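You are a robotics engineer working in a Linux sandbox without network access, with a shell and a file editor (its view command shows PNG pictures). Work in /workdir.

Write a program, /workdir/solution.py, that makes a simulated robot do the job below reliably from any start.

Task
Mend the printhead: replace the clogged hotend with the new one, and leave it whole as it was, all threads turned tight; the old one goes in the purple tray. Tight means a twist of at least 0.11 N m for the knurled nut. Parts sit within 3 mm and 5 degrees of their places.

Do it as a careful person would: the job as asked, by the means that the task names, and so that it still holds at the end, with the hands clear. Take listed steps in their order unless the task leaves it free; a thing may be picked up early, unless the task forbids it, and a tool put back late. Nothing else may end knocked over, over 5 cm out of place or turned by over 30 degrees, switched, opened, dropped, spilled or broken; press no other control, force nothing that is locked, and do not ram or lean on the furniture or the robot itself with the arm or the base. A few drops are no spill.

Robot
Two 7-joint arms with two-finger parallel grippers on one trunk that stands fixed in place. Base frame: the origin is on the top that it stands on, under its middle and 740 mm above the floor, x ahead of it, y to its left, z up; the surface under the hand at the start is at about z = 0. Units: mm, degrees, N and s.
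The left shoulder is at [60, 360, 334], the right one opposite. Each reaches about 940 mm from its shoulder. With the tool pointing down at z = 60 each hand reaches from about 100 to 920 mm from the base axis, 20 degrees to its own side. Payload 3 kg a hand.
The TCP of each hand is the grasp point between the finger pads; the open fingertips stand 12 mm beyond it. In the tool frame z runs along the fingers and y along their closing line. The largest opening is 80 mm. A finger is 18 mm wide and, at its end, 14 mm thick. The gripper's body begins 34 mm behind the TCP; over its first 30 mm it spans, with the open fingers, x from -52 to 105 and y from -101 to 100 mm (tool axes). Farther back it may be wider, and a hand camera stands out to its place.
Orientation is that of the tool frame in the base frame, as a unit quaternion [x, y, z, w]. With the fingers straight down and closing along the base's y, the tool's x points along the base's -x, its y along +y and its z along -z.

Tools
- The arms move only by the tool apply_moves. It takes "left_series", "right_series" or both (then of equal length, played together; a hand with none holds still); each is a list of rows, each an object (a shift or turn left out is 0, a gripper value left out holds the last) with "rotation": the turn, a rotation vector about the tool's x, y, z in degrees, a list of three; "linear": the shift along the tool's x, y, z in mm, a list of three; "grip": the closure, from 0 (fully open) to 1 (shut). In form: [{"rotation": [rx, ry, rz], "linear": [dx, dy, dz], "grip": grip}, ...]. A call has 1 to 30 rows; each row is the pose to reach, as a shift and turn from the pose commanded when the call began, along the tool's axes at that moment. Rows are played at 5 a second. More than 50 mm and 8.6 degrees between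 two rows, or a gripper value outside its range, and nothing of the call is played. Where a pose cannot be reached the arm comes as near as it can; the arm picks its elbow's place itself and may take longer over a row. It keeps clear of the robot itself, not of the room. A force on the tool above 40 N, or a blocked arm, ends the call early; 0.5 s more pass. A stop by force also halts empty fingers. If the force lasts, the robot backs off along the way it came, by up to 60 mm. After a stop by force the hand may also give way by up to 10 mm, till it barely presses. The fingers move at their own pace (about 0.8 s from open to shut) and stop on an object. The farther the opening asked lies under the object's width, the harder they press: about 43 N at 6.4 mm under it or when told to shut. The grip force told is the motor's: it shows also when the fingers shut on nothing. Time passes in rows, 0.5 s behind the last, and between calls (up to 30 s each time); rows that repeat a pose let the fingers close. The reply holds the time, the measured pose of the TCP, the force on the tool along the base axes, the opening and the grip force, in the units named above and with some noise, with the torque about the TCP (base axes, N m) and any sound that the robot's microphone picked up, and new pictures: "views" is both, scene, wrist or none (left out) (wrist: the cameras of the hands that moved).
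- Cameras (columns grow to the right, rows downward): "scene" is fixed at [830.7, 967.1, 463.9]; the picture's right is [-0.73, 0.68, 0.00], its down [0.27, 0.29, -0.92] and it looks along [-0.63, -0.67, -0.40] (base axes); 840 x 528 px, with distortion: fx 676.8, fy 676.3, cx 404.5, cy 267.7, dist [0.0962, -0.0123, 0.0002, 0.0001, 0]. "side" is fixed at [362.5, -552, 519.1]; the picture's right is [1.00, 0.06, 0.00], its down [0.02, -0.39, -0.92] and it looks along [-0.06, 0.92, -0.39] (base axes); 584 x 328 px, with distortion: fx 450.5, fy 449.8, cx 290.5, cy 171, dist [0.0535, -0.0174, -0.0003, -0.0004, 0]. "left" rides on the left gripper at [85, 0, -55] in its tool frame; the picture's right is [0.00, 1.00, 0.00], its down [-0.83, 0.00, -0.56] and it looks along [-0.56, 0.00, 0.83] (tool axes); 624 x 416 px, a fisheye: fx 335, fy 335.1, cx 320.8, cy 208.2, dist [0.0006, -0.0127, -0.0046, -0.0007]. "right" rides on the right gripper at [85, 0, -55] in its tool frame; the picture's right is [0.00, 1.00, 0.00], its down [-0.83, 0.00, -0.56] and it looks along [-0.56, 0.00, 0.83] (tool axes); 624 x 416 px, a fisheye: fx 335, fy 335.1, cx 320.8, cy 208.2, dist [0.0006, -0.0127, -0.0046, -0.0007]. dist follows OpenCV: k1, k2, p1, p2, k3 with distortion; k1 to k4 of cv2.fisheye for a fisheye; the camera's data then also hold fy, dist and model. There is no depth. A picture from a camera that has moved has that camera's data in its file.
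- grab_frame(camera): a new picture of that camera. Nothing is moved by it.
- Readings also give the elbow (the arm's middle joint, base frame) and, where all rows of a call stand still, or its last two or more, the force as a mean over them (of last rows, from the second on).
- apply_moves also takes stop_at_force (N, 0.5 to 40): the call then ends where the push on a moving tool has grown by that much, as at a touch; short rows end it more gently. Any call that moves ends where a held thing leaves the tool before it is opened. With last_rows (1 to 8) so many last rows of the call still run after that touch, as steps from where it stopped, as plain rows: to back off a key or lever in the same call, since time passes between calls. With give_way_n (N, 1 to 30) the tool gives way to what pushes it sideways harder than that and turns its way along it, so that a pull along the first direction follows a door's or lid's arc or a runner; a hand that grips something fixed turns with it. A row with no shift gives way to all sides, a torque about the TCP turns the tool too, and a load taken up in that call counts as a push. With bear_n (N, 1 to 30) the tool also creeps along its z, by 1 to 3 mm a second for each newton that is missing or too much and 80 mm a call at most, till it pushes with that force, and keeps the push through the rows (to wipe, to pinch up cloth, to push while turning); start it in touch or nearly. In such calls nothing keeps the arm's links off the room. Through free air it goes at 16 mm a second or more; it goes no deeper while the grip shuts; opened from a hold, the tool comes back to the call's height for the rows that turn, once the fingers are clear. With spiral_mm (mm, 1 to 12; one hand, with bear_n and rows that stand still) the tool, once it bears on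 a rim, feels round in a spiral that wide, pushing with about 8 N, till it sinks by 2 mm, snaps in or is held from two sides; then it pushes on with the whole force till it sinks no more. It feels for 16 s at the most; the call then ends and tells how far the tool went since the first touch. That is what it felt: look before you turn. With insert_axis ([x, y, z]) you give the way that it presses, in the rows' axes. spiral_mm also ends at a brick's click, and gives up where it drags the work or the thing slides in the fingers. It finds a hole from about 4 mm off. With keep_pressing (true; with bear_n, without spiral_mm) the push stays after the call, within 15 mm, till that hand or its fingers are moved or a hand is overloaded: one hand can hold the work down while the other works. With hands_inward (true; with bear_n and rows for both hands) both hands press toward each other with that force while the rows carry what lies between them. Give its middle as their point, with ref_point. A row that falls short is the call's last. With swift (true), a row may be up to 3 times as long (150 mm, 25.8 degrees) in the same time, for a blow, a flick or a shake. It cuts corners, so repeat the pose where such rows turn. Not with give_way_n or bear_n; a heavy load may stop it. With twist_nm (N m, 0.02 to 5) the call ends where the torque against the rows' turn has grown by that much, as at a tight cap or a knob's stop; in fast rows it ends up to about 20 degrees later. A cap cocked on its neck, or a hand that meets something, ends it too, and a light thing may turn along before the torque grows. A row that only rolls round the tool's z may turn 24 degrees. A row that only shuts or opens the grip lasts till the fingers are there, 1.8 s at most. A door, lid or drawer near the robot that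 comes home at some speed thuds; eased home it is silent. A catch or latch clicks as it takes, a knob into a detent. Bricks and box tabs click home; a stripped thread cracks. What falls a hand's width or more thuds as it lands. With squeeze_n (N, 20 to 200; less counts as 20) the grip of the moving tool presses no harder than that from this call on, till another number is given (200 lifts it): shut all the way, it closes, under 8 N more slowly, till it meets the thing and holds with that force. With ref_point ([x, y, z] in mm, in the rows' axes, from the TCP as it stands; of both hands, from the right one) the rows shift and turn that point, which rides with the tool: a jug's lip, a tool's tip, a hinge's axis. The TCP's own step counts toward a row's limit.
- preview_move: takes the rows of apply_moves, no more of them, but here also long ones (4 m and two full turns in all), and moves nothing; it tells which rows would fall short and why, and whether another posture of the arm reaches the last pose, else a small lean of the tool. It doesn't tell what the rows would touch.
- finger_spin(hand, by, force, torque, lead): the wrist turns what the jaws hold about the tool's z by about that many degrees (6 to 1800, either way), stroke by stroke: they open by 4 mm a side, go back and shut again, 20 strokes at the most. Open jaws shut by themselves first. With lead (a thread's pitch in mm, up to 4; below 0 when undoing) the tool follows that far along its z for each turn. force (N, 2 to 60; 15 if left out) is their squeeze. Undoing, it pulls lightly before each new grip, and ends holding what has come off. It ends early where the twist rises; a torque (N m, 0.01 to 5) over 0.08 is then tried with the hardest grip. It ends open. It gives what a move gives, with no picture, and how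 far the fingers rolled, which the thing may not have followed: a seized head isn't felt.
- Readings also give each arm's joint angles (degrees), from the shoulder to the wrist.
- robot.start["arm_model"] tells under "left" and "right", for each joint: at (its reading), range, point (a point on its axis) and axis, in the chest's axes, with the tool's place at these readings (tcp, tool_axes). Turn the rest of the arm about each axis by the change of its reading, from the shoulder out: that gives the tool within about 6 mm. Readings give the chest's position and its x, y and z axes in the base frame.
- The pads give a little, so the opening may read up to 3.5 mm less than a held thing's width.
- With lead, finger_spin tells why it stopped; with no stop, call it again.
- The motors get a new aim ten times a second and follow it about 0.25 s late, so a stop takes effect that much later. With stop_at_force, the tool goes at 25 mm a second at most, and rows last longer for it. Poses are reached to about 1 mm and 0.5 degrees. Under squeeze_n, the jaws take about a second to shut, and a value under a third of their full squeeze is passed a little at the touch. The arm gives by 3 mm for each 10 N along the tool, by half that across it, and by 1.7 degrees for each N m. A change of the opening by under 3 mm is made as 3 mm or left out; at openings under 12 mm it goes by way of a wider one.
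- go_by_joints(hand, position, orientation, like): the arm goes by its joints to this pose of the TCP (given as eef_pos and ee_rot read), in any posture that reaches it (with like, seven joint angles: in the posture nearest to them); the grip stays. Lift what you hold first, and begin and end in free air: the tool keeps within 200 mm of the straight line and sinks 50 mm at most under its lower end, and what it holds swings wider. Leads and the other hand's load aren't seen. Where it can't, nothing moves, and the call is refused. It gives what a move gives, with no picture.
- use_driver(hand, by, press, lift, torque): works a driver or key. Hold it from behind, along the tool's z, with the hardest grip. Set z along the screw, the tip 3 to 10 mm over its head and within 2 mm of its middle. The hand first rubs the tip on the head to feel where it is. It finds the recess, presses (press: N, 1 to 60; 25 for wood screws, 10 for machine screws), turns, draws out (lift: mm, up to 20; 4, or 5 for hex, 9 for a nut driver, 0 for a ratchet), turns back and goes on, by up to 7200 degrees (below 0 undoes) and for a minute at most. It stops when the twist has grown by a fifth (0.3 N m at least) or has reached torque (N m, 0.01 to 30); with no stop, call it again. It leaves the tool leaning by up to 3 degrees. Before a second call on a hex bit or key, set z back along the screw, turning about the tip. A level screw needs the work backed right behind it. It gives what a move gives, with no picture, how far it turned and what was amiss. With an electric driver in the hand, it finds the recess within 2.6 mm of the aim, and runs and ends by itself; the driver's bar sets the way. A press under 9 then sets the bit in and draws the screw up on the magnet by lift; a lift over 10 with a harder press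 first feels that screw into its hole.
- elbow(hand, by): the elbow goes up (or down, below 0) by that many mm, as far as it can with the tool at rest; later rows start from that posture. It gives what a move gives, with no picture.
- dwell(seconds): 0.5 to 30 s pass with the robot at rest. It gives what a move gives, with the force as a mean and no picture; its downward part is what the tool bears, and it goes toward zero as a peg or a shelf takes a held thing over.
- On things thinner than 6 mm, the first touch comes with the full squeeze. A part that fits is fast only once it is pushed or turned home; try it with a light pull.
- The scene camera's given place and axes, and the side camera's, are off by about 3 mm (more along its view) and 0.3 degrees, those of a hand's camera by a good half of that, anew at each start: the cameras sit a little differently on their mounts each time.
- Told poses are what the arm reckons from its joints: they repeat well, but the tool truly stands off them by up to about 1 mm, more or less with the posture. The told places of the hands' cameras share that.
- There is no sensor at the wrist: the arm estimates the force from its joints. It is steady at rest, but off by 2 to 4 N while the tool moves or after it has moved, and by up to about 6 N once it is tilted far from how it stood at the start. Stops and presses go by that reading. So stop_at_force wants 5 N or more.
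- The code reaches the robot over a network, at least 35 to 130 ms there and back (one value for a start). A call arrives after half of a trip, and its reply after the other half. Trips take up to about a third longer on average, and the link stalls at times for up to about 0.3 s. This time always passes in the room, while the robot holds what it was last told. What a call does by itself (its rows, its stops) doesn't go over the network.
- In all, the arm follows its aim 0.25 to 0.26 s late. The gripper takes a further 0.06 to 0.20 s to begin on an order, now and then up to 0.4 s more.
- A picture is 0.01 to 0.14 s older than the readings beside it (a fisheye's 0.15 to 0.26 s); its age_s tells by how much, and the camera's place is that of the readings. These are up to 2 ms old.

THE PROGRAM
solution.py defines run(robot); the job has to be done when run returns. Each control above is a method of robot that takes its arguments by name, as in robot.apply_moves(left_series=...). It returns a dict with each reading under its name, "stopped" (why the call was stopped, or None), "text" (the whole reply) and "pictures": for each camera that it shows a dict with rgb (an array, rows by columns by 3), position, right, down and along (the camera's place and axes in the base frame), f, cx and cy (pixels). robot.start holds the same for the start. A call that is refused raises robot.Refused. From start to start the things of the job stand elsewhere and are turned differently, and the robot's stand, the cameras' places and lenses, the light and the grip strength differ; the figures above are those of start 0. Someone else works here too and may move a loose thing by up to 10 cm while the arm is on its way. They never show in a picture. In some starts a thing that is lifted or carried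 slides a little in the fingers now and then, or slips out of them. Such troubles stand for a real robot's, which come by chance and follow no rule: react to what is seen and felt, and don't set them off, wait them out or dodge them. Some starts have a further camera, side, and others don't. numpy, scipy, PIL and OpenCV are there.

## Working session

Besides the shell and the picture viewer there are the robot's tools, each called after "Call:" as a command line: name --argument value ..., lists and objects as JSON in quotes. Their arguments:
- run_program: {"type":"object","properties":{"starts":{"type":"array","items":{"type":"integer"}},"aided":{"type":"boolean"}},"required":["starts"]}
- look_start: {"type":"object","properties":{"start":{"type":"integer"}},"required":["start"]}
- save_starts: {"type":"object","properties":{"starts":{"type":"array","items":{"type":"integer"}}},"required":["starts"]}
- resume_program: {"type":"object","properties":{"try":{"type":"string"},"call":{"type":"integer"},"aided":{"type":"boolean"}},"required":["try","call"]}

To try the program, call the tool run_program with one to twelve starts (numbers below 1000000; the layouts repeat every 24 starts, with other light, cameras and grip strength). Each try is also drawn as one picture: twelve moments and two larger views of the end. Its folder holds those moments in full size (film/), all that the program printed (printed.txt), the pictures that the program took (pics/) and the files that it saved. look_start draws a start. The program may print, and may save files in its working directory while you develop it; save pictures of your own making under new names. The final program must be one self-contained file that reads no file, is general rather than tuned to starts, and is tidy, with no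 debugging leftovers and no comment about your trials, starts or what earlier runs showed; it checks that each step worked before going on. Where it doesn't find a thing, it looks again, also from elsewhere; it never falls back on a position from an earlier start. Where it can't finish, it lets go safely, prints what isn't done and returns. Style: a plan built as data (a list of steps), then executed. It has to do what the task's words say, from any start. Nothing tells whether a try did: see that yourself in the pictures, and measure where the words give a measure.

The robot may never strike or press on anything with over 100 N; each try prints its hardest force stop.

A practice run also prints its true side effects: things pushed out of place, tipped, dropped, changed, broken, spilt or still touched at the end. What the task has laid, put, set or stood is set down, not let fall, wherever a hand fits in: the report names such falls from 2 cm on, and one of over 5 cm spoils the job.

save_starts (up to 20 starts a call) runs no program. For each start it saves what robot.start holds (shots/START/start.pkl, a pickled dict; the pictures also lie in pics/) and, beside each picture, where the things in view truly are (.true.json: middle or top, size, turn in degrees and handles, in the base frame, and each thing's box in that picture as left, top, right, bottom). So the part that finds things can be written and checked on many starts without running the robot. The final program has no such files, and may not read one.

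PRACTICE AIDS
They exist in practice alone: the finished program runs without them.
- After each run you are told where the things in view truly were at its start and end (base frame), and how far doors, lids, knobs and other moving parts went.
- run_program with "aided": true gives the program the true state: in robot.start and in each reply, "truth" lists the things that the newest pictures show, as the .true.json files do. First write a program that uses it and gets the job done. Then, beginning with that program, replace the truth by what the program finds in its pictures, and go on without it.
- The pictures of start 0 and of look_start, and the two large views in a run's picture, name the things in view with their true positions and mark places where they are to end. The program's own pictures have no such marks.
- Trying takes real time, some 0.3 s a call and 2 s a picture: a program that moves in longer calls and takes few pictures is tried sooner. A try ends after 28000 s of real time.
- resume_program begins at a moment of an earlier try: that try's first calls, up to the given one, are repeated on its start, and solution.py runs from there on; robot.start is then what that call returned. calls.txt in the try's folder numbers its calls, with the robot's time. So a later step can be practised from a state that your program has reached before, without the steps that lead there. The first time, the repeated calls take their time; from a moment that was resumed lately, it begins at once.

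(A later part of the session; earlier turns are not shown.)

```bash
cd /workdir; wc -l src/*.py; cat src/j_job.py
```

```text
    80 src/a_geometry.py
   109 src/b_shapes.py
   194 src/c_things.py
   252 src/d_vision.py
   116 src/e_kinematics.py
   131 src/f_room.py
   125 src/g_arm.py
   185 src/h_planner.py
   260 src/i_eyes.py
   348 src/j_job.py
   394 src/k_steps.py
  2194 total
# ------------------------------------------------------------------------------------- the job

# A way to take a thing: the tool's pose on it, after the thing has been turned by `skew` about its z.
Hold = namedtuple('Hold', 'cost arm grasp skew width')

# Bearing, distance and pitch of the views that cover the table.
SURVEY = {'left': ((45, 470, 35), (0, 560, 25), (-50, 450, 40)),
          'right': ((25, 520, 25), (-15, 620, 25), (-55, 450, 40))}
AHEAD = np.array([400., 0., 0.])  # the middle of what the hands can reach
PALM_ON_STUD = 71  # a TCP height on the head that the palm lets it reach everywhere
NUDGES = ((0, 0), (0, 0), (0, 1.2), (0, -1.2), (1, 0), (-1, 0), (0, 2.4), (0, -2.4))  # for a part that does not go down
LEANS = (0, -10, 10, -20, 20, -35, 35, 50)
RELAY = 3.5  # what it costs to set a thing down on the way and take it anew
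SLIDE = 8  # what it costs to slide the head there and back


def opening_for(thing, hold):
    return min(hold.width + 14 + abs(hold.skew) * (thing.period > 0 and abs(hold.skew) < 90) / 2, 80)


class Mover:
    """Takes the hands to the things, and the things to their places on the table."""

    def __init__(self, robot):
        self.robot, self.things = robot, make_things()
        self.head, self.tray = self.things['carriage'], self.things['tray']
        self.arms = [Arm(robot, 'left'), Arm(robot, 'right')]
        self.planner = Planner(list(self.things.values()), self.arms)
        self.eyes = Eyes(self.things, self.planner.room)
        self.shifts, self.attempt = itertools.cycle((0, 20, -12)), 0

    def travel(self, arm, goal):
        """Take an arm to a posture; the other one makes room first."""
        for other in self.arms:
            if other is not arm and goal is not arm.rest and np.abs(other.joints - other.rest).max() > 40:
                self.travel(other, other.rest)
        arm.rise()
        arm.refused.clear()
        for _ in range(4):
            way = self.planner.route(arm, goal)
            if way is None:
                break
            if all(arm.swing(joints) for joints in way):
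                return
            if np.abs(arm.joints - goal).max() < 20:
                break
        arm.awkward.append(goal)
        raise Trouble(f'the {arm.hand} arm finds no way')

    def reach(self, arm, thing, tool, opening=None):
        """How an arm gets to a pose, where the hand may come close to a thing and to what that lies on."""
        bed, opening = self.eyes.bed(tool), opening or (arm.opening if arm.load else thing.width) + 12
        return self.planner.reach(arm, tool, opening, [thing, bed], OVER_STUDS if bed is self.head else 70)

    def approach(self, arm, thing, tool, opening=None):
        """Bring a hand over the pose at which it is to take or leave a thing."""
        if arm.load:
            arm.rise()
        above = raised(tool, arm.aim[2, 3] - tool[2, 3])
        reach = self.reach(arm, thing, tool, opening)
        if reach.joints is None:
            raise Trouble(f'the {arm.hand} hand does not get at the {thing.name}')
        if np.abs(motion(arm.aim, above)).max() > 12 or np.abs(arm.joints - reach.joints).max() > 45:
            self.travel(arm, reach.joints)
        way = line(arm.aim, tool, 40)
        if arm.reachable(way) < len(way):
            arm.awkward.append(reach.joints)
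            self.planner.blocked.append(tool)
            raise Trouble(f'the {arm.hand} hand does not get down to the {thing.name}')

    def survey(self):
        """Pictures of the whole table from high up, each time from somewhat other places."""
        shift, views = next(self.shifts), []
        for arm in self.arms:
            for bearing, distance, pitch in SURVEY[arm.hand]:
                self.travel(arm, outlook(arm.hand, bearing + shift, distance, 430, pitch))
                views.append(arm.look())
        return views

    def views_of(self, point):
        """Pictures of a point's surroundings, from up to three sides."""
        views = []
        options = [(cost + arm.doubt, arm, joints) for arm in self.arms if not arm.load
                   for cost, joints in self.planner.viewpoints(arm, point)]
        for _, arm, joints in sorted(options, key=lambda option: option[0])[:3]:
            self.travel(arm, joints)
            views.append(arm.look(80))
        return views

    def find(self, thing):
        """Look for a thing round the place where it was, and then ever farther afield."""
        middle = thing.place[:3, 3]
        views = self.views_of(middle)
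        if self.attempt > 3 or not (views and self.eyes.spot(views, thing, middle, 260, PLAIN)):
            views += self.survey()
            region = (AHEAD, 800) if thing.origin is None else (middle, 350 + 60 * self.attempt)
            if not self.eyes.spot(views, thing, *region):
                self.eyes.false_leads.clear()
                raise Trouble(f'the {thing.name} is nowhere to be seen')
        if thing.origin is None:
            self.planner.room.learn(views, self.things.values())

    def holds(self, thing, leans=LEANS, tilts=(0, -14, 14)):
        """The ways in which a thing may be taken from the table; long things turn into line between the fingers."""
        holds = []
        for number, (turn, x, y, width) in enumerate(thing.grips):
            turns, skews = (0, 180), (0, -20, 20, -40, 40) if width <= 30 and np.hypot(x, y) < 10 else (0,)
            if not thing.period:
                turns, skews = (0,), range(0, 360, 30)
            for about, lean, tilt in itertools.product(turns, leans, tilts if width <= thing.height else (0,)):
                grasp = thing.grasp(turn + about, x, y, width, lean, tilt)
                cost = number / 2 + about / 200 + (abs(lean) + abs(tilt)) / 10
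                holds += [Hold(cost + abs(skew) * (thing.period > 0) / 10, arm, grasp, skew, width)
                          for arm in self.arms for skew in skews]
        return holds

    def square_holds(self, thing, arms):
        """The ways in which these arms may hold a thing for the work on the head."""
        turns, skews = ((0, 180), (0,)) if thing.period else ((0,), range(0, 360, 30))
        return [Hold(turn / 200, arm, thing.square_grasp(turn), skew, thing.width)
                for arm, turn, skew in itertools.product(arms, turns, skews)]

    def hold_cost(self, thing, place, hold):
        tool, opening = place @ pose(rz=hold.skew) @ hold.grasp, opening_for(thing, hold)
        cost, hand, bed = self.reach(hold.arm, thing, tool, opening).cost, hand_balls(opening), self.eyes.bed(tool)
        if bed not in (None, thing, thing.holder):
            gaps = self.eyes.whole(bed).distance(carry(inv(bed.place) @ tool, hand[:, :3])) - hand[:, 3]
            cost += np.maximum(2 - gaps, 0).sum() / 3
        return cost

    def best_hold(self, thing, place, holds):
        return cheapest(holds, lambda *way: self.hold_cost(thing, place, Hold(0, *way)))

    def hover(self, thing, hold):
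        """Bring the open hand close over a thing, and take a picture."""
        tool = thing.place @ pose(rz=hold.skew) @ hold.grasp
        self.approach(hold.arm, thing, tool, opening_for(thing, hold))
        lowest = OVER_STUDS if self.eyes.bed(tool) is self.head else 52
        hold.arm.move(raised(tool, max(lowest - tool[2, 3], 38)), opening=opening_for(thing, hold))
        return hold.arm.look()

    def visit(self, thing, holds, limit=np.inf):
        """See exactly where a thing lies, from a hand that can take it; returns the hold, if any is in reach."""
        for _ in range(4):
            expected = thing.place
            cost, hold = self.best_hold(thing, expected, holds)
            if cost >= limit:
                return None
            self.eyes.locate(self.hover(thing, hold), thing, hold.arm.doubt)
            shift = np.abs(motion(expected, thing.place)).max()
            if shift < 4 or shift < 12 and self.hold_cost(thing, thing.place, hold) < cost + 1:
                return hold
        raise Trouble(f'the {thing.name} does not keep still')

    def straddle(self, arm, thing, tool, lowest=0.):
        """Go down with the open fingers on both sides of a thing, at least to `lowest` if not to the pose."""
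        arm.move(raised(tool, arm.aim[2, 3] - tool[2, 3]))
        if not arm.descend(tool, 9, max(tool[2, 3] + 3, lowest)):
            self.planner.blocked.append(tool)
            raise Trouble(f'the fingers do not get round the {thing.name}')

    def close_on(self, arm, thing, place, width):
        """Grip a thing, which thereby comes to lie at `place`."""
        arm.grip(width - (4 if thing.period else 3))
        if arm.squeeze < 6 or not -4 < arm.opening - width < 3.5:
            arm.grip(min(max(arm.opening, width) + 10, 80))
            self.planner.blocked.append(arm.aim)
            raise self.eyes.miss(thing, f'the fingers have not got the {thing.name}')
        thing.put(place, arm)
        arm.load = thing

    def let_go(self, thing, holder=None):
        arm, thing.holder.load = thing.holder, None
        thing.put(thing.place if holder else level(thing.place, self.eyes.floor(thing)), holder)
        arm.grip(arm.opening + 10)

    def pick(self, thing, holds, limit=np.inf):
        """Take a thing from the table with one of these holds; returns it, if any was in reach."""
        hold = self.visit(thing, holds, limit)
        if hold:
            place = thing.place @ pose(rz=hold.skew)
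            self.straddle(hold.arm, thing, place @ hold.grasp)
            self.close_on(hold.arm, thing, place, hold.width)
        return hold

    def hemmed_in(self, thing):
        """For a thing that no hand gets at: move a part that lies next to it away; returns the trouble to raise."""
        loose = [(other.distance(thing.place[:3, 3] + 5 * UP), other) for other in self.things.values()
                 if other.seat is not None and other is not thing and not (other.holder or other.lost)]
        for distance, other in sorted(loose, key=lambda pair: pair[0]):
            if distance < thing.radius + 35 and self.pick(other, self.holds(other)):
                self.set_down(other)
                return Trouble(f'the {other.name} was in the way')
        return self.eyes.miss(thing, f'no hand gets at the {thing.name}')

    def take(self, thing, holds):
        """Get a thing into a hand with one of these holds, moving it to a better place first if that pays."""
        if thing.holder not in self.arms:
            others = self.holds(thing)
            relayed = RELAY + min(hold.cost for hold in holds) + self.best_hold(thing, thing.place, others)[0]
            hold = self.pick(thing, holds, relayed)
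            if hold:
                return hold
            if not self.pick(thing, others):
                raise self.hemmed_in(thing)
        self.set_down(thing, holds)
        hold = self.pick(thing, holds)
        if not hold:
            raise Trouble(f'no hand can take the {thing.name} the right way')
        return hold

    def lower(self, thing, place):
        """Lower the held thing until it rests at a place."""
        arm, tool = thing.holder, place @ inv(thing.offset)
        arm.move(raised(tool, arm.aim[2, 3] - tool[2, 3]))
        arm.move(raised(tool, min(32, arm.aim[2, 3] - tool[2, 3])))
        if not arm.descend(raised(tool, -.5), 8, tool[2, 3] + (30 if thing.fallen else 12)):
            raise Trouble(f'something is under the {thing.name}')

    def set_down(self, thing, holds=()):
        """Put the held thing on a bare spot of the table, where one of these `holds` can take it again."""
        arm, grasp = thing.holder, inv(thing.offset)

        def price(place):
            cost = self.reach(arm, thing, place @ grasp).cost
            return cost + self.best_hold(thing, place, holds)[0] - least if holds and cost < np.inf else cost

        least = min([hold.cost for hold in holds], default=0)
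        takers = [hold.arm for hold in holds if hold.cost == least][:1]
        options = [(cost + abs(wrap(turn)) / 300, level(spot @ pose(rz=yaw_of(thing.place) + turn), self.eyes.table))
                   for cost, spot in self.planner.spots(thing, self.head.place[:3, 3], {arm, *takers})
                   for turn in range(0, 360, 45)]
        option = cheapest(options, price)[1]
        if option is None:
            raise Trouble(f'there is no room for the {thing.name} on the table')
        self.approach(arm, thing, option[1] @ grasp)
        self.lower(thing, option[1])
        self.let_go(thing)
        arm.move(raised(arm.aim, 38))
        if not thing.fallen:
            self.eyes.locate(arm.look(), thing, arm.doubt)

    def bring(self, thing, places, holds):
        """Carry a thing over one of these places, setting it down on the way if its hold has to change."""
        def best_place(arm, grasp):
            return cheapest([(0, place) for place in places], lambda place: self.reach(arm, thing, place @ grasp).cost)

        grasps = {(hold.arm, hold.grasp.tobytes()): hold.grasp for hold in holds}
        costs = {key: best_place(key[0], grasp)[0] for key, grasp in grasps.items()}
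        holds = [hold._replace(cost=hold.cost + costs[hold.arm, hold.grasp.tobytes()]) for hold in holds]
        relayed = RELAY + min(hold.cost for hold in holds)
        if thing.holder not in self.arms or best_place(thing.holder, inv(thing.offset))[0] >= relayed:
            self.take(thing, holds)
        option = best_place(thing.holder, inv(thing.offset))[1]
        if option is None:
            self.set_down(thing)
            raise Trouble(f'the {thing.name} cannot be brought to its place')
        self.approach(thing.holder, thing, option[1] @ inv(thing.offset))
        return option[1]

    # ---- things that have fallen

    def inspect(self, thing):
        """Look closely at a fallen thing, from up to three sides; tells whether it lies flat or in its seat."""
        views, turns = [], []
        for _ in range(3):
            seen = {turn: sum(max(100 - abs(wrap(turn - other)), 0) for other in turns) for turn in range(0, 360, 30)}
            holds = [Hold((abs(lean) + seen[turn]) / 10 + arm.doubt, arm, raised(thing.grasp(0, 0, 0, 0, lean), 20),
                          turn, 80) for arm in self.arms for turn in seen for lean in LEANS]
            hold = cheapest(holds, lambda arm, grasp, turn, width: self.reach(
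                arm, thing, thing.place @ pose(rz=turn) @ grasp, width).cost)[1]
            if hold is None:
                raise self.hemmed_in(thing)
            views.append(self.hover(thing, hold))
            turns.append(hold.skew)
            if self.eyes.identify(views, thing, hold.arm.doubt):
                return True
        self.eyes.estimate(views, thing)
        return False

    def rescue(self, thing):
        """Lift a thing off whatever it is propped up on, however it comes to sit in the fingers."""
        hold = self.best_hold(thing, thing.place, [hold for hold in self.holds(thing) if not hold.skew])[1]
        if hold is None:
            raise self.hemmed_in(thing)
        arm, tool, opening = hold.arm, thing.place @ hold.grasp, min(hold.width + 20, 80)
        self.approach(arm, thing, tool, opening)
        arm.grip(opening)
        self.straddle(arm, thing, tool, tool[2, 3] + 14)
        for opening in np.arange(hold.width - 2, 6, -6):
            if arm.squeeze < 6:
                arm.grip(opening)
        self.close_on(arm, thing, thing.place, arm.opening + 1)
        if arm.feel(raised(arm.aim, 30), 16, 0):
            self.let_go(thing)
            raise self.eyes.miss(thing, f'the {thing.name} is caught')

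    def feel_block(self, hotend):
        """Tell by the width of its heater block whether a hotend lies upright, which hardly shows in a picture."""
        arm = self.take(hotend, [hold for hold in self.holds(hotend) if hold.width == BLOCK_GRIP[3]]).arm
        hotend.lay(hotend.sides[int(arm.opening > BLOCK_GRIP[3] + .7)])
        self.let_go(hotend)
        arm.rise()

    def examine(self, thing):
        """Find a thing that is lost; if it may have fallen, get it to lie flat, and see on which side."""
        for _ in range(4):
            if thing.lost:
                self.find(thing)
            if thing.holder is self.head or not thing.fallen:
                return
            if thing.holder:
                self.set_down(thing)
            if not self.inspect(thing):
                self.rescue(thing)
            elif not thing.holder:
                if thing.name == 'new hotend':
                    self.feel_block(thing)
                thing.fallen = False
        raise Trouble(f'the {thing.name} does not lie flat')

    def tip_back(self, thing):
        """Give a thing a quarter turn: take it with the hand leaning one way, and leave it leaning the other."""
        def grasps():
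            more = 10 * (thing.height > 40)
            return [[thing.grasp(turn + about, x, y, width, lean) for lean in (55 + more, -25 - more)[::way]]
                    for about, way in ((0, 1), (180, -1))]

        turn, x, y, width = max(thing.grips, key=lambda grip: grip[3])
        hold = self.take(thing, [Hold(0, arm, grasp, skew, width) for grasp, _ in grasps()
                                 for arm in self.arms for skew in range(0, 360, thing.period or 30)])
        way = [np.allclose(grasp, hold.grasp) for grasp, _ in grasps()].index(True)
        thing.lay(thing.sides[thing.sides.index(thing.side) - 1])
        thing.offset, thing.fallen = inv(grasps()[way][1]), True
        self.set_down(thing)

    def stand_up(self, thing):
        """See to it that a thing is in a hand or on the table, the right way up."""
        for _ in range(4):
            self.examine(thing)
            if thing.holder is self.head:
                raise Trouble(f'the {thing.name} has fallen onto the head')
            if thing.side is thing.upright:
                return
            self.tip_back(thing)
        raise Trouble(f'the {thing.name} does not stand up')
```

```bash
cd /workdir; cat src/k_steps.py
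```

```text
class Job(Mover):
    """The steps of the repair. Each can be begun again, from whatever state a trouble has left."""

    def __init__(self, robot):
        super().__init__(robot)
        self.team, self.worker, self.home = [], None, None

    # ---- getting ready

    def look_round(self, _):
        """Find the head, the tray and the new hotend, and what else stands on the table."""
        views = self.survey()
        loose = [self.head, self.tray, self.things['new hotend']]
        for part in self.things.values():
            if part not in loose:
                part.holder, part.offset, part.sure = self.head, part.seat, True
        for thing in loose:
            if not self.eyes.spot(views, thing, AHEAD, 800):
                raise Trouble(f'the {thing.name} is nowhere to be seen')
        for part in self.things.values():
            part.lost = False
        self.planner.room.learn(views, loose)

    def work_costs(self, arm):
        """How awkward each part on the head is for an arm; a nut wants room for the hand all round."""
        parts = [part for part in self.things.values() if part.holder is self.head]
        costs = [[hold.cost + self.hold_cost(part, part.place, hold) for hold in self.square_holds(part, [arm])]
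                 for part in parts]
        return [min(some) if part.period else (min(some) + np.minimum(some, 8).mean()) / 2
                for part, some in zip(parts, costs)]

    def sliding_holds(self, goal):
        """The holds on the head's motor, each with what it costs to get to a pose with it."""
        holds = [Hold(-lean / 10, arm, self.head.square_grasp(0) @ pose(ry=lean), 0, self.head.width)
                 for arm in self.arms for lean in (0, -15, -30)]
        return [hold._replace(cost=hold.cost + self.hold_cost(self.head, goal, hold)) for hold in holds]

    def slide_head(self, goal):
        """Take the head by its motor and slide it over the table."""
        head = self.head
        hold = self.visit(head, self.sliding_holds(goal))
        if hold is None:
            raise Trouble('no hand can slide the head')
        arm, place = hold.arm, head.place
        self.home = place if self.home is None else self.home
        self.straddle(arm, head, place @ hold.grasp)
        self.close_on(arm, head, place, hold.width)
        try:
            way = line(arm.aim, level(goal, place[2, 3]) @ inv(place) @ arm.aim, 6)
            arm.play([(tool, None) for tool in way[:arm.reachable(way[:30])]])
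        finally:
            if head.holder:
                self.let_go(head)
        arm.rise()
        self.eyes.locate(arm.look(), head, arm.doubt)
        if norm((head.place - goal)[:2, 3]) > 25:
            raise Trouble('the head has not slid far enough')

    def make_room(self, head):
        """Slide the head a little way, if the hands get at it much better there."""
        def price(goal):
            head.put(goal)
            cost = min(sum(self.work_costs(arm)) for arm in self.arms)
            head.put(start)
            return cost + (0 if goal is start else self.best_hold(head, start, self.sliding_holds(goal))[0] / 4)

        if head.lost:
            self.find(head)
        start = head.place
        goals = [(SLIDE + far / 40, pose(*far * way) @ start)
                 for far in (40, 80, 120) for way in circle(np.arange(0, 360, 30))]
        option = cheapest([(0, start)] + [goal for goal in goals if self.planner.can_slide(head, goal[1])], price)[1]
        if option and option[1] is not start:
            self.slide_head(option[1])

    def put_back(self, head):
        if head.lost:
            self.find(head)
        if self.home is not None and norm((head.place - self.home)[:2, 3]) > 25:
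            self.slide_head(self.home)

    def measure_head(self, head):
        """Choose the hands for the work on the head, and measure the head with their cameras."""
        if head.lost:
            self.find(head)
        costs = np.array([self.work_costs(arm) for arm in self.arms])
        team = min([0, 1], [0], [1], key=lambda team: costs[team].min(0).sum() + 15 * len(team))
        self.team = [self.arms[k] for k in team]
        for arm in self.team:
            self.calibrate(arm)

    def calibrate(self, arm):
        """Look at the head with the hand rolled in different ways."""
        head = self.head
        views, places, turns = [], [], []
        for _ in range(4):
            tools = {turn: head.place @ pose(z=OVER_STUDS, rz=turn - 90) @ pose(ry=180) for turn in range(0, 360, 30)}
            options = [(abs(wrap(turn)) / 180 + sum(max(110 - abs(wrap(turn - other)), 0) / 8 for other in turns), turn)
                       for turn in tools if turn not in turns]
            option = cheapest(options, lambda turn: self.reach(arm, head, tools[turn]).cost)[1]
            if option:
                self.travel(arm, self.reach(arm, head, tools[option[1]]).joints)
                views.append(arm.look(60))
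                places.append(self.eyes.locate(views[-1], head, 3))
                turns.append(option[1])
        if len(views) < 2:
            raise Trouble('no hand gets at the head')
        self.eyes.calibrate(arm, views, places)

    # ---- work on the head

    def over(self, thing, skew=0.):
        """Bring the open hand over a part on the head and look; returns the tool's pose on the part."""
        if self.head.lost:
            self.find(self.head)
        hold = self.best_hold(thing, thing.place, self.square_holds(thing, self.team))[1]
        if hold is None:
            raise Trouble(f'no hand gets at the {thing.name}')
        self.worker, grasp = hold.arm, pose(rz=hold.skew + skew) @ hold.grasp
        self.approach(self.worker, thing, thing.place @ grasp)
        tool = thing.place @ grasp
        self.worker.move(raised(tool, self.eyes.table + OVER_STUDS - tool[2, 3]))
        self.eyes.follow_head(self.worker.look(thing.width + (8 if thing.width < 30 else 12)))
        return level(thing.place, thing.place[2, 3]) @ grasp

    def palm_limit(self, thing):
        """The TCP height below which the palm may meet a stud, as it does over the parts that are off the middle."""
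        return self.eyes.table + PALM_ON_STUD * (abs(thing.seat[1, 3]) > 10)

    def unseat(self, thing):
        """Take a part straight up from the head, if it is there."""
        self.examine(thing)
        if thing.holder is not self.head:
            return
        thing.offset, skew = thing.seat, (3.5, 5, 2)[self.attempt % 3] if 'hotend' in thing.name else 0
        tool, arm = self.over(thing, skew), self.worker
        self.straddle(arm, thing, tool, self.palm_limit(thing))
        self.close_on(arm, thing, thing.place @ pose(rz=skew), thing.width)
        if arm.feel(raised(arm.aim, min(self.eyes.table + STUD_TOP + 3 - thing.place[2, 3], 60)), 16, 0):
            self.let_go(thing, self.head)
            raise Trouble(f'the {thing.name} is stuck on the head')
        arm.rise()

    def aligned(self, thing, z, nudge=(0, 0)):
        """The upright pose of the tool that holds a part over its seat, with its underside at height `z`."""
        arm = thing.holder
        seat = self.head.place @ pose(*thing.seat[:2, 3] + nudge, z)
        tool = level(arm.aim, 0) @ pose(ry=180)
        if thing.period:
            tool = pose(rz=yaw_of(seat) - yaw_of(tool @ thing.offset)) @ tool
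        return pose(*(seat - tool @ thing.offset)[:3, 3]) @ tool

    def sinks(self, thing, z, nudge):
        """Lower the held part over its seat; tells whether it got down to a height, or as far as the palm lets it."""
        arm, goal = thing.holder, self.aligned(thing, z, nudge)
        arm.feel(goal, 12)
        return arm.aim[2, 3] < max(goal[2, 3] + 2.5, self.palm_limit(thing))

    def check_load(self, view, thing):
        """Set a part down, to take it anew, if it has shifted in the fingers."""
        if not self.eyes.follow_load(view, thing):
            self.set_down(thing)
            raise Trouble(f'the {thing.name} sat askew in the fingers')

    def thread_on(self, thing, depth):
        """Bring a part to the head and lower it over the studs, until its underside is at `depth`."""
        if self.head.lost:
            self.find(self.head)
        self.stand_up(thing)
        seats = [self.head.place @ thing.seat @ pose(rz=turn) for turn in ((0,) if thing.period else range(0, 360, 30))]
        self.bring(thing, seats, self.square_holds(thing, self.team))
        arm = self.worker = thing.holder
        for nudge in NUDGES:
            arm.move(self.aligned(thing, STUD_TOP + 10), 10)
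            view = arm.look()
            self.check_load(view, thing)
            self.eyes.follow_head(view)
            arm.move(self.aligned(thing, STUD_TOP + 3, nudge), 4)
            if all(self.sinks(thing, z, nudge) for z in (STUD_TOP - 12, depth) if z >= depth):
                return
        raise Trouble(f'the {thing.name} does not go down on the head')

    def seated(self, thing):
        """Look whether a part sits in its place on the head."""
        arm = self.worker
        arm.move(raised(arm.aim, self.eyes.table + OVER_STUDS - 7 - arm.aim[2, 3]))
        for shift in (0, 20):
            arm.move(arm.aim @ pose(shift))
            view = arm.look(max(thing.width + 9, 40))
            self.eyes.follow_head(view)
            if self.eyes.follow_part(view, thing):
                miss = motion(thing.seat, thing.offset)
                return norm(miss[:3]) < 2.8 and norm(miss[3:5]) < 4
        return False

    # ---- nuts

    def roll_range(self):
        """How far the hand can roll from where it is, both ways; rolling up tightens."""
        arm, ends = self.worker, []
        for way in (-1, 1):
            rolls, sense = way * np.arange(12, 265, 12), way * MIRROR[arm.hand][1]
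            joints = arm.joints + np.outer(sense * np.abs(rolls), np.eye(7)[6])
            free = (sense * (joints[:, 6] + 45) < 132) & (self.planner.sweep(arm, joints, [self.head]) > 8)
            tools = [arm.aim @ pose(rz=roll) for roll in rolls[:np.cumprod(free).sum()]]
            ends.append(12 * way * arm.reachable(tools) if tools else 0)
        if ends[1] - ends[0] < 48:
            arm.awkward.append(arm.joints)
            raise Trouble('the hand has no room to turn')
        return ends

    def strokes(self, nut, way):
        """Turn a nut, stroke by stroke; after each, with the nut still gripped, yields its height over its seat."""
        arm, (start, end) = self.worker, self.roll_range()[::way]
        axis, roll = arm.aim, 0
        while True:
            back, forth = (np.linspace(a, b, int(np.ceil(abs(b - a) / 24)) + 1)
                           for a, b in ((roll, start), (start, end)))
            height = (nut.offset - nut.seat)[2, 3]
            grip = nut.width - (5 if height < .3 else 3)
            arm.play([(axis @ pose(rz=angle), nut.width + 7) for angle in back]
                     + [(axis @ pose(z=(angle - start) * PITCH / 360, rz=angle), grip) for angle in forth])
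            if arm.squeeze < 4:
                nut.lose()
                raise Trouble(f'the {nut.name} is not on its stud')
            rise = (start - end) * PITCH / 360
            axis, roll, nut.offset = raised(axis, rise), end, raised(nut.offset, rise)
            yield height + rise

    def comes_off(self, nut):
        """Pull lightly at the gripped nut; if it comes off, the hand keeps it."""
        arm, before = self.worker, self.worker.aim
        place = level(before, nut.place[2, 3]) @ pose(rz=90)
        if arm.feel(raised(before, 10), 7, 10):
            arm.move(before)
            return False
        nut.put(arm.place @ inv(before) @ place, arm)
        arm.load = nut
        return True

    # ---- the steps

    def undo(self, nut):
        self.examine(nut)
        if nut.holder is self.head:
            tool = self.over(nut)
            self.straddle(self.worker, nut, tool)
            for height in self.strokes(nut, -1):
                if height > THREAD and self.comes_off(nut):
                    break
                if height > THREAD + 2:
                    nut.offset = raised(nut.offset, -2)
                    raise Trouble(f'the {nut.name} does not come off')
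        if nut.holder:
            self.set_down(nut)

    def take_off(self, thing):
        self.unseat(thing)
        if thing.holder:
            self.set_down(thing)

    def discard(self, thing):
        self.unseat(thing)
        if self.tray.lost:
            self.find(self.tray)
        expected = self.tray.place
        places = [expected @ pose(z=TRAY_FLOOR, rz=turn) for turn in range(0, 360, 30)]
        place = self.bring(thing, places, self.holds(thing, (0,), (0,)))
        arm = thing.holder
        self.eyes.locate(arm.look(), self.tray, arm.doubt)
        shift = (self.tray.place - expected)[:3, 3]
        if norm(shift) > 20:
            raise Trouble('the tray has moved')
        self.lower(thing, pose(*shift[:2]) @ place)
        self.let_go(thing, self.tray)
        arm.move(raised(arm.aim, 38))
        quality = self.eyes.match(arm.look(), thing, thing.place, (8, 8, 0, 0, 0, 12), (2, 2, 3, 0, 0, 2))[0]
        if quality < .7 * RECOGNISED:
            thing.lose()
            raise Trouble(f'the {thing.name} is not in the tray')

    def put_on(self, thing):
        self.unseat(thing)
        self.thread_on(thing, thing.seat[2, 3])
        self.let_go(thing, self.head)
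        thing.offset = thing.seat
        if not self.seated(thing):
            raise Trouble(f'the {thing.name} does not sit in its place')

    def fasten(self, nut):
        self.examine(nut)
        if nut.holder is self.head:
            tool = self.over(nut)
            self.straddle(self.worker, nut, tool)
        else:
            self.thread_on(nut, nut.seat[2, 3] + THREAD)
            self.check_load(self.worker.look(), nut)
            self.let_go(nut, self.head)
            nut.offset = raised(nut.seat, THREAD)
            tool = level(self.worker.aim, 0) @ pose(ry=180)
            self.worker.move(pose(*(nut.place - tool)[:3, 3] + nut.grip_height * UP) @ tool)
        arm, caught = self.worker, False
        for height in self.strokes(nut, 1):
            if not caught and height < THREAD - 1:
                if self.comes_off(nut):
                    raise Trouble(f'the {nut.name} has not caught the thread')
                caught = True
            if height < -.9:
                break
        nut.offset = nut.seat
        arm.grip(nut.width + 7)
        arm.move(raised(arm.aim, -height))
        tight = any(arm.tighten(TIGHT) for _ in range(3))
        if not (self.seated(nut) and tight):
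            nut.offset = raised(nut.seat, max((nut.offset - nut.seat)[2, 3], 0))
            raise Trouble(f'the {nut.name} is not tight')

    def withdraw(self, _):
        for arm in self.arms:
            if np.abs(arm.joints - arm.rest).max() > 40:
                self.travel(arm, arm.rest)

    # ---- troubles

    def back_off(self):
        """After a trouble: note what an arm has met, open an empty hand a little, and go up."""
        for arm in self.arms:
            while arm.knocks:
                self.planner.keep_off(arm, arm.knocks.pop())
            if not arm.load and arm.squeeze > 4:
                arm.grip(min(arm.opening + 9, 80))
            arm.rise()

    def empty_hands(self, _):
        self.back_off()
        for arm in self.arms:
            if arm.load:
                self.set_down(arm.load)

    def give_up(self):
        """Leave everything at rest, with the hands clear."""
        perform(self, Job.empty_hands, 'carriage', 'set down what the hands hold')
        perform(self, Job.withdraw, 'carriage', 'take the hands away')


TIGHT = .14  # N m, with a margin over the 0.11 that is asked for
ATTEMPTS = 10

PLAN = [
    (Job.look_round, 'carriage', 'find the things'),
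    (Job.make_room, 'carriage', 'get the head into easy reach'),
    (Job.measure_head, 'carriage', 'measure the head'),
    (Job.undo, 'front nut', 'undo the front nut'),
    (Job.undo, 'rear nut', 'undo the rear nut'),
    (Job.take_off, 'grille', 'take off the grille'),
    (Job.take_off, 'fan', 'take off the fan'),
    (Job.take_off, 'shroud', 'take off the shroud'),
    (Job.take_off, 'duct', 'take off the cooling duct'),
    (Job.take_off, 'clamp', 'take off the neck clamp'),
    (Job.discard, 'old hotend', 'put the clogged hotend in the purple tray'),
    (Job.put_on, 'new hotend', 'put in the new hotend'),
    (Job.put_on, 'clamp', 'put on the neck clamp'),
    (Job.put_on, 'duct', 'put on the cooling duct'),
    (Job.put_on, 'shroud', 'put on the shroud'),
    (Job.put_on, 'fan', 'put on the fan'),
    (Job.put_on, 'grille', 'put on the grille'),
    (Job.fasten, 'rear nut', 'turn the rear nut tight'),
    (Job.fasten, 'front nut', 'turn the front nut tight'),
    (Job.put_back, 'carriage', 'leave the head where it stood'),
    (Job.withdraw, 'carriage', 'take the hands away'),
]


def perform(job, step, name, words):
    """Do one step of the plan, beginning it again after a trouble; tells whether it is done."""
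    for job.attempt in range(ATTEMPTS):
        try:
            if job.attempt:
                job.back_off()
            step(job, job.things[name])
            return True
        except Exception as trouble:
            print(f'Trying to {words}: {trouble}')
    return False


def run(robot):
    job = Job(robot)
    for number, step in enumerate(PLAN):
        if not perform(job, *step):
            job.give_up()
            print('Not done:', '; '.join(words for _, _, words in PLAN[number:]))
            return
    print('The printhead is mended.')
```

```bash
cd /workdir; cat src/g_arm.py src/h_planner.py
```

```text
# ----------------------------------------------------------------------------------------- arm

class Arm:
    """One arm: where its tool is (`place`), where it was last told to be (`aim`) and what it holds."""

    def __init__(self, robot, hand):
        self.robot, self.hand = robot, hand
        self.mount, self.doubt = CAMERA, 3.
        self.rest = outlook(hand, 140, 620, 520)
        self.load, self.awkward, self.refused, self.knocks = None, [], [], []
        self.read(robot.start)
        self.aim, self.hover = self.place, 420

    def read(self, reply):
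        self.place = pose(*reply[f'{self.hand}_eef_pos'])
        self.place[:3, :3] = Rotation.from_quat(reply[f'{self.hand}_ee_rot']).as_matrix()
        self.joints = np.array(reply[f'{self.hand}_joint angles'], float)
        self.opening, self.squeeze = reply[f'{self.hand}_grip_width'], reply[f'{self.hand}_grip_force']
        if self.load and self.squeeze < 4:
            thing, self.load, self.aim = self.load, None, self.place
            thing.lose()
            raise Trouble(f'the {thing.name} slipped out of the fingers')

    def rows(self, way):
        """The rows for a list of (pose, opening or None)."""
        steps = [motion(self.aim, tool).tolist() for tool, _ in way]
        return [{'linear': step[:3], 'rotation': step[3:], **({} if opening is None else {'grip': 1 - opening / 80})}
                for step, (_, opening) in zip(steps, way)]

    def reachable(self, tools):
        """How many of these poses, one after the other, are in reach."""
        rows = self.rows([(tool, None) for tool in tools])
        text = self.robot.preview_move(**{f'{self.hand}_series': rows})['text']
        short = re.search(r'fall short\D*(\d+)', text)
        return int(short[1]) - 1 if short else len(tools)

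    def play(self, way, force=None):
        """Go through a list of (pose, opening or None); with `force`, tells whether a touch ended it."""
        options = {'stop_at_force': force} if force else {}
        for first in range(0, len(way), 30):
            part = way[first:first + 30]
            reply = self.robot.apply_moves(**{f'{self.hand}_series': self.rows(part)}, **options)
            tools, self.aim = [self.aim] + [tool for tool, _ in part], part[-1][0]
            self.read(reply)
            if reply['stopped'] and force and re.search("row's line|passed its limit", reply['text']):
                passed = [tool for start, end in zip(tools, tools[1:]) for tool in line(start, end, .2)]
                self.aim = min(passed, key=lambda tool: norm(tool[:3, 3] - self.place[:3, 3]))
                return True
            self.check_arrival(reply)
        return False

    def check_arrival(self, reply):
        miss = motion(self.aim, self.place)
        dragging = self.load and self.load.seat is None
        if reply['stopped'] or norm(miss[:3]) > (12 if dragging else 6) or norm(miss[3:]) > 4:
            self.aim = self.place
            self.awkward.append(self.joints)
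            raise Trouble(reply['stopped'] or f'the {self.hand} arm fell short')

    def move(self, goal, step=40., opening=None):
        self.play([(tool, opening) for tool in line(self.aim, goal, step)])

    def feel(self, goal, force, slowly=14.):
        """Go straight to a pose, the last stretch slowly; tells whether something was touched."""
        way = motion(self.aim, goal)
        share = 1 - slowly / (norm(way[:3]) + 1e-6)
        near = self.aim @ pose(*way * max(share, 0))
        tools = (line(self.aim, near, 5) if share > 0 else []) + line(near, goal, 1.5)
        return self.play([(tool, None) for tool in tools], force)

    def descend(self, goal, force, lowest):
        """Feel down to a pose; tells whether the tool got under `lowest`. The arm's friction can pass for a touch."""
        return any(not self.feel(goal, force + more) or self.aim[2, 3] < lowest for more in (0, 4, 8))

    def grip(self, opening):
        self.play([(self.aim, opening)])

    def rise(self):
        """Go straight up to the height that the tool came down from, as far as that is in reach."""
        if self.hover > self.aim[2, 3] + 1:
            way = line(self.aim, raised(self.aim, self.hover - self.aim[2, 3]), 25)
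            self.play([(tool, None) for tool in way[:self.reachable(way)]])

    def swing(self, goal):
        """Take the joints straight to a posture, in as many legs as the robot wants; tells whether it got there."""
        for _ in range(8):
            legs = [goal] + [self.joints + share * (goal - self.joints) for share in (.7, .5, .35, .2)]
            legs = [leg for leg in legs if leg is goal or np.abs(leg - self.joints).max() > 12]
            reached = next((leg for leg in legs if direct(self.hand, self.joints, leg) and self.go(leg)), None)
            if reached is None or reached is goal:
                break
        if reached is not goal:
            self.refused.append((self.joints + goal) / 2)
        return reached is goal

    def go(self, joints):
        """Go to a posture by the joints; tells whether the robot would do so."""
        tool = skeleton(self.hand, joints[None])[0][0]
        orientation = Rotation.from_matrix(tool[:3, :3]).as_quat().tolist()
        try:
            reply = self.robot.go_by_joints(hand=self.hand, position=tool[:3, 3].tolist(), orientation=orientation,
                                            like=joints.tolist())
        except self.robot.Refused:
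            return False
        self.aim, self.hover = tool, tool[2, 3]
        self.read(reply)
        if reply['stopped']:
            self.knocks.append(self.joints)
        self.check_arrival(reply)
        return True

    def tighten(self, torque):
        """Let the wrist turn what is between the fingers; tells whether the twist rose to `torque`."""
        reply = self.robot.finger_spin(hand=self.hand, by=240, force=20, torque=torque, lead=PITCH)
        self.read(reply)
        self.aim = self.place
        return 'rose to the torque' in reply['text']

    def look(self, opening=None):
        """Come to rest, with the fingers at this opening, and take a picture."""
        self.grip(opening)
        picture = self.robot.grab_frame(camera=self.hand)['pictures'][self.hand]
        return View(picture, self.place[:3, 3], self.opening, self.mount)


# ------------------------------------------------------------------------------------- planner

Reach = namedtuple('Reach', 'cost joints', defaults=(np.inf, None))

MARGIN, NARROW = 25, 8  # the free space that is wanted round the arm, and the least that will do
SHYNESS = 14  # the robot keeps its own parts this far apart
OVER_STUDS = 132  # the lowest TCP height at which a held part clears the head
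CARRYING = 175  # the TCP height under which a load is carried, where there is such a way


def cheapest(options, price, patience=60):
    """The (cost, option) with the lowest cost; an option is a tuple that begins with a cost of its own."""
    best = np.inf, None
    for option in sorted(options, key=lambda option: option[0]):
        if option[0] >= best[0] or patience == 0:
            break
        cost = option[0] + price(*option[1:])
        patience -= bool(np.isfinite(cost))
        best = min(best, (cost, option), key=lambda pair: pair[0])
    return best


class Planner:
    """Chooses postures and ways that keep an arm off the room, the things and the robot itself."""

    def __init__(self, things, arms):
        self.things, self.room, self.random = things, Room(), np.random.default_rng(0)
        self.blocked = []  # poses that the tool did not get to
        self.idle = {arm.hand: skeleton(other.hand, other.rest[None])[1][0, :10]
                     for arm, other in itertools.permutations(arms)}

    def gaps(self, arm, balls, touching=(), grounded=0):
        """The least free space round sets of balls; the last `grounded` of each may touch the table."""
        points, radii = balls[..., :3], balls[..., 3]
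        floor = np.minimum(points[..., 2], self.room.distance(points) + np.interp(points[..., 2], (50, 100), (2, -6)))
        floor[..., floor.shape[-1] - grounded:] = np.inf
        free, low = np.minimum(floor, self.room.stand.distance(points) - SHYNESS), points[..., 2] - radii < 150
        for thing in self.things:
            if low.any() and not (thing.holder or thing.lost or thing in touching):
                free[low] = np.minimum(free[low], thing.distance(points[low]))
        return np.minimum(free - radii, ball_gaps(balls, self.idle[arm.hand]) - SHYNESS).min(-1)

    def arm_gaps(self, arm, joints, hand):
        """For rows of joint angles: the balls of the `hand`, and the free space round the rest of the arm."""
        tools, balls = skeleton(arm.hand, joints)
        hands = np.tile(hand, (len(joints), 1, 1))
        hands[..., :3] = hand[:, :3] @ tools[:, :3, :3].swapaxes(1, 2) + tools[:, None, :3, 3]
        own = ball_gaps(np.concatenate([hands, balls[:, FOLDING:]], 1), balls[:, :TRUNK]).min(-1) - SHYNESS
        return hands, np.minimum(own, self.gaps(arm, balls[:, TRUNK:]))

    def keep_off(self, arm, joints):
        """An arm has met something in this posture: what stands nearest to it reaches farther than it seemed."""
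        hand = self.arm_gaps(arm, joints[None], hand_balls(arm.opening))[0][0]
        balls = np.r_[hand, skeleton(arm.hand, joints[None])[1][0, TRUNK:]]
        gaps = self.room.distance(balls[:, :3]) - balls[:, 3]
        self.room.build_up(balls[(gaps < min(gaps.min() + 30, 100)) & (balls[:, 2] > OVER_STUDS + 30)])

    def priced(self, arm, tool, opening, touching=()):
        """The postures that reach a pose, and how awkward each is; infinitely so if it touches something."""
        hand = hand_balls(opening)
        gap = self.gaps(arm, np.c_[carry(tool, hand[:, :3]), hand[:, 3]], touching, 4)
        joints = postures(arm.hand, tool) if gap > 0 else np.zeros((0, 7))
        joints = thinned(joints[np.abs(joints[:, 2]) < 110], 16)
        if not len(joints):
            return joints, np.zeros(0)
        gaps = np.minimum(self.arm_gaps(arm, joints, hand)[1], gap)
        failures = sum(np.abs(joints - tried).max(1) < 20 for tried in arm.awkward)
        costs = strain(joints) + 5 * np.maximum(1 - gaps / (MARGIN + 5), 0) ** 2 + 4 * failures
        return joints, np.where(gaps > 0, costs, np.inf)

    def reach(self, arm, tool, opening, touching=(), lowest=70):
        """The best posture over a pose, at least `lowest` high, from which the tool can go straight down to it."""
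        best = Reach()
        joints, costs = self.priced(arm, tool, opening, touching)
        failures = sum(norm(motion(tool, tried)) < 10 for tried in self.blocked)
        for height, fine in ((45, 0), (75, 3), (105, 1.2), (OVER_STUDS, .6), (155, 0)):
            if np.isfinite(costs).any() and height >= tool[2, 3] - 5:
                above, prices = self.priced(arm, raised(tool, height - tool[2, 3]), opening, touching)
                jumps = norm(above[:, None] - joints, axis=2)
                smooth = jumps.min(1) < 40
                joints, costs = above[smooth], np.maximum(prices, costs[jumps.argmin(1)])[smooth]
                swings = np.abs(joints - arm.joints).max(1, initial=0)
                totals = costs + fine + 3 * failures + swings / (150 if arm.load else 400)
                if height >= lowest and totals.min(initial=np.inf) < best.cost:
                    best = Reach(totals.min(), joints[totals.argmin()])
        return best

    def sweep(self, arm, joints, touching=()):
        """The free space round the whole arm and its load, for rows of joint angles."""
        hand = hand_balls(arm.opening)
        if arm.load:
            solid = arm.load.bulk.solids[0]
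            rim = carry(solid.frame, np.c_[solid.rim[4::9], np.full(8, solid.bottom)])
            hand = np.r_[hand, np.c_[carry(arm.load.offset, rim), np.zeros(8)]]
        hands, gaps = self.arm_gaps(arm, joints, hand)
        return np.minimum(gaps, self.gaps(arm, hands, touching))

    def exposure(self, arm, joints):
        """For rows of joint angles: how high a load is, and on the same scale how near the table's edge."""
        points = skeleton(arm.hand, joints)[0][:, :3, 3]
        return np.c_[points[:, 2], 400 - 3 * self.room.from_edge(points)] * bool(arm.load)

    def targets(self, arm, ends, trees):
        """Postures to grow the trees towards: low ones for a load, the plain ways round, then ever more at random."""
        axes = np.eye(7)
        own = axes[0] + axes[6]
        high = outlook(arm.hand, 0, 450, 450) * (1 - own)
        yield ends[1]
        for spread in np.linspace(0, 30, 200 if arm.load else 0):
            joints = self.random.normal(ends[0] + self.random.uniform(.1, .9) * (ends[1] - ends[0]), spread)
            yield lowered(arm.hand, joints, self.random.uniform(OVER_STUDS, CARRYING))
        for lift in (10, 22, 45):
            yield from (joints - lift * axes[1] for joints in (*ends, ends.mean(0)))
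        for count in range(500):
            tree = trees[count % 2]
            joints = tree[self.random.integers(len(tree))][-1]
            yield joints * own + high if count % 5 == 0 else joints + self.random.normal(0, 14, 7)

    def route(self, arm, goal):
        """A roomy way to a posture, found by growing a tree of ways from each end; None if there is none."""
        def advance(start, end):
            joints = np.linspace(start, end, int(np.abs(end - start).max() / 2) + 2)
            wanted = np.minimum((end_gaps + np.abs(joints[:, None] - ends).max(2) / 2).min(1), margin) - 3
            free = (self.sweep(arm, joints) > wanted) & (self.exposure(arm, joints) < ceiling).all(1)
            for refused in arm.refused:
                free &= np.abs(joints - refused).max(1) > 3
            return end if free.all() else joints[int(.7 * free.argmin())]

        ends, trees = np.array([arm.joints, goal]), ([[arm.joints]], [[goal]])
        end_gaps, end_exposure = self.sweep(arm, ends), self.exposure(arm, ends).max(0)
        for count, target in enumerate(self.targets(arm, ends, trees)):
            margin, target = np.interp(count, (100, 400), (MARGIN, NARROW)), np.clip(target, LOWEST + 4, HIGHEST - 4)
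            ceiling = np.maximum(end_exposure + 15, np.interp(count, (80, 200, 400), (CARRYING, 280, 900)))
            for tree in trees[::(-1) ** count]:
                branch = min(tree, key=lambda way: norm(way[-1] - target))
                target = advance(branch[-1], target)
                tree.append(branch + [target])
            if trees[0][-1][-1] is trees[1][-1][-1]:
                break
        else:
            return None
        rest, way = trees[0][-1][1:] + trees[1][-1][-2::-1], [arm.joints]
        while rest:
            skip = next((k for k in range(len(rest) - 1, 0, -1) if advance(way[-1], rest[k]) is rest[k]), 0)
            way, rest = way + [rest[skip]], rest[skip + 1:]
        return way[1:]

    def spots(self, thing, near, arms):
        """Bare places on the table for a thing, as (cost, pose): near a point, and handy for these arms."""
        points = ground(near[:2] - 600, near[:2] + 600, 24).reshape(-1, 3)
        bare = self.room.bare_radius(points)
        space = np.min([bare] + [other.distance(points + 5 * UP) - 10 for other in self.things
                                 if other is not thing and not (other.holder or other.lost)], axis=0)
        costs = norm(points[:, :2] - near[:2], axis=1) / 150 + np.maximum(thing.radius + 35 - space, 0) / 20
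        costs += np.maximum(160 - points[:, 0], 0) / 40 + np.maximum(100 - bare, 0) / 50
        costs += np.maximum(150 - self.room.distance(points + 200 * UP), 0) / 60
        costs += np.maximum(150 - self.room.from_edge(points), 0) / 60
        for arm in arms:
            away = norm((points - MIRROR[arm.hand] * SHOULDER)[:, :2], axis=1)
            costs += np.maximum(np.abs(away - 540) - 200, 0) / 30
            space[np.abs(away - 500) > 290] = 0
        return [(cost, pose(*point)) for cost, point, free in zip(costs, points, space) if free > thing.radius + 20]

    def can_slide(self, thing, goal):
        """Whether there is bare table all along a thing's straight way to a pose."""
        solid = thing.bulk.solids[0]
        sole = carry(solid.frame, ground(-solid.core - 15, solid.core + 20, 10, 5))
        points = np.array([carry(place, sole) for place in line(thing.place, goal, 20)])
        points = points[thing.distance(points) > 25]
        others = [other for other in self.things if other is not thing and not (other.holder or other.lost)]
        return np.min([self.room.bare_radius(points)] + [other.distance(points) for other in others], initial=1) > 0

    def viewpoints(self, arm, target):
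        """Postures that look down on the surroundings of a point, from different sides; the best first."""
        found = []
        for yaw in range(0, 360, 60):
            options = [(abs(lean) / 20, pose(*target[:2], rz=yaw) @ pose(ry=180 + lean) @ pose(42, 0, -230))
                       for lean in (0, -15, 15, -30, 30)]
            cost, option = cheapest(options, lambda tool: self.priced(arm, tool, 80)[1].min(initial=np.inf))
            if option:
                joints, costs = self.priced(arm, option[1], 80)
                found.append((cost, joints[costs.argmin()]))
        return sorted(found, key=lambda pair: pair[0])
```

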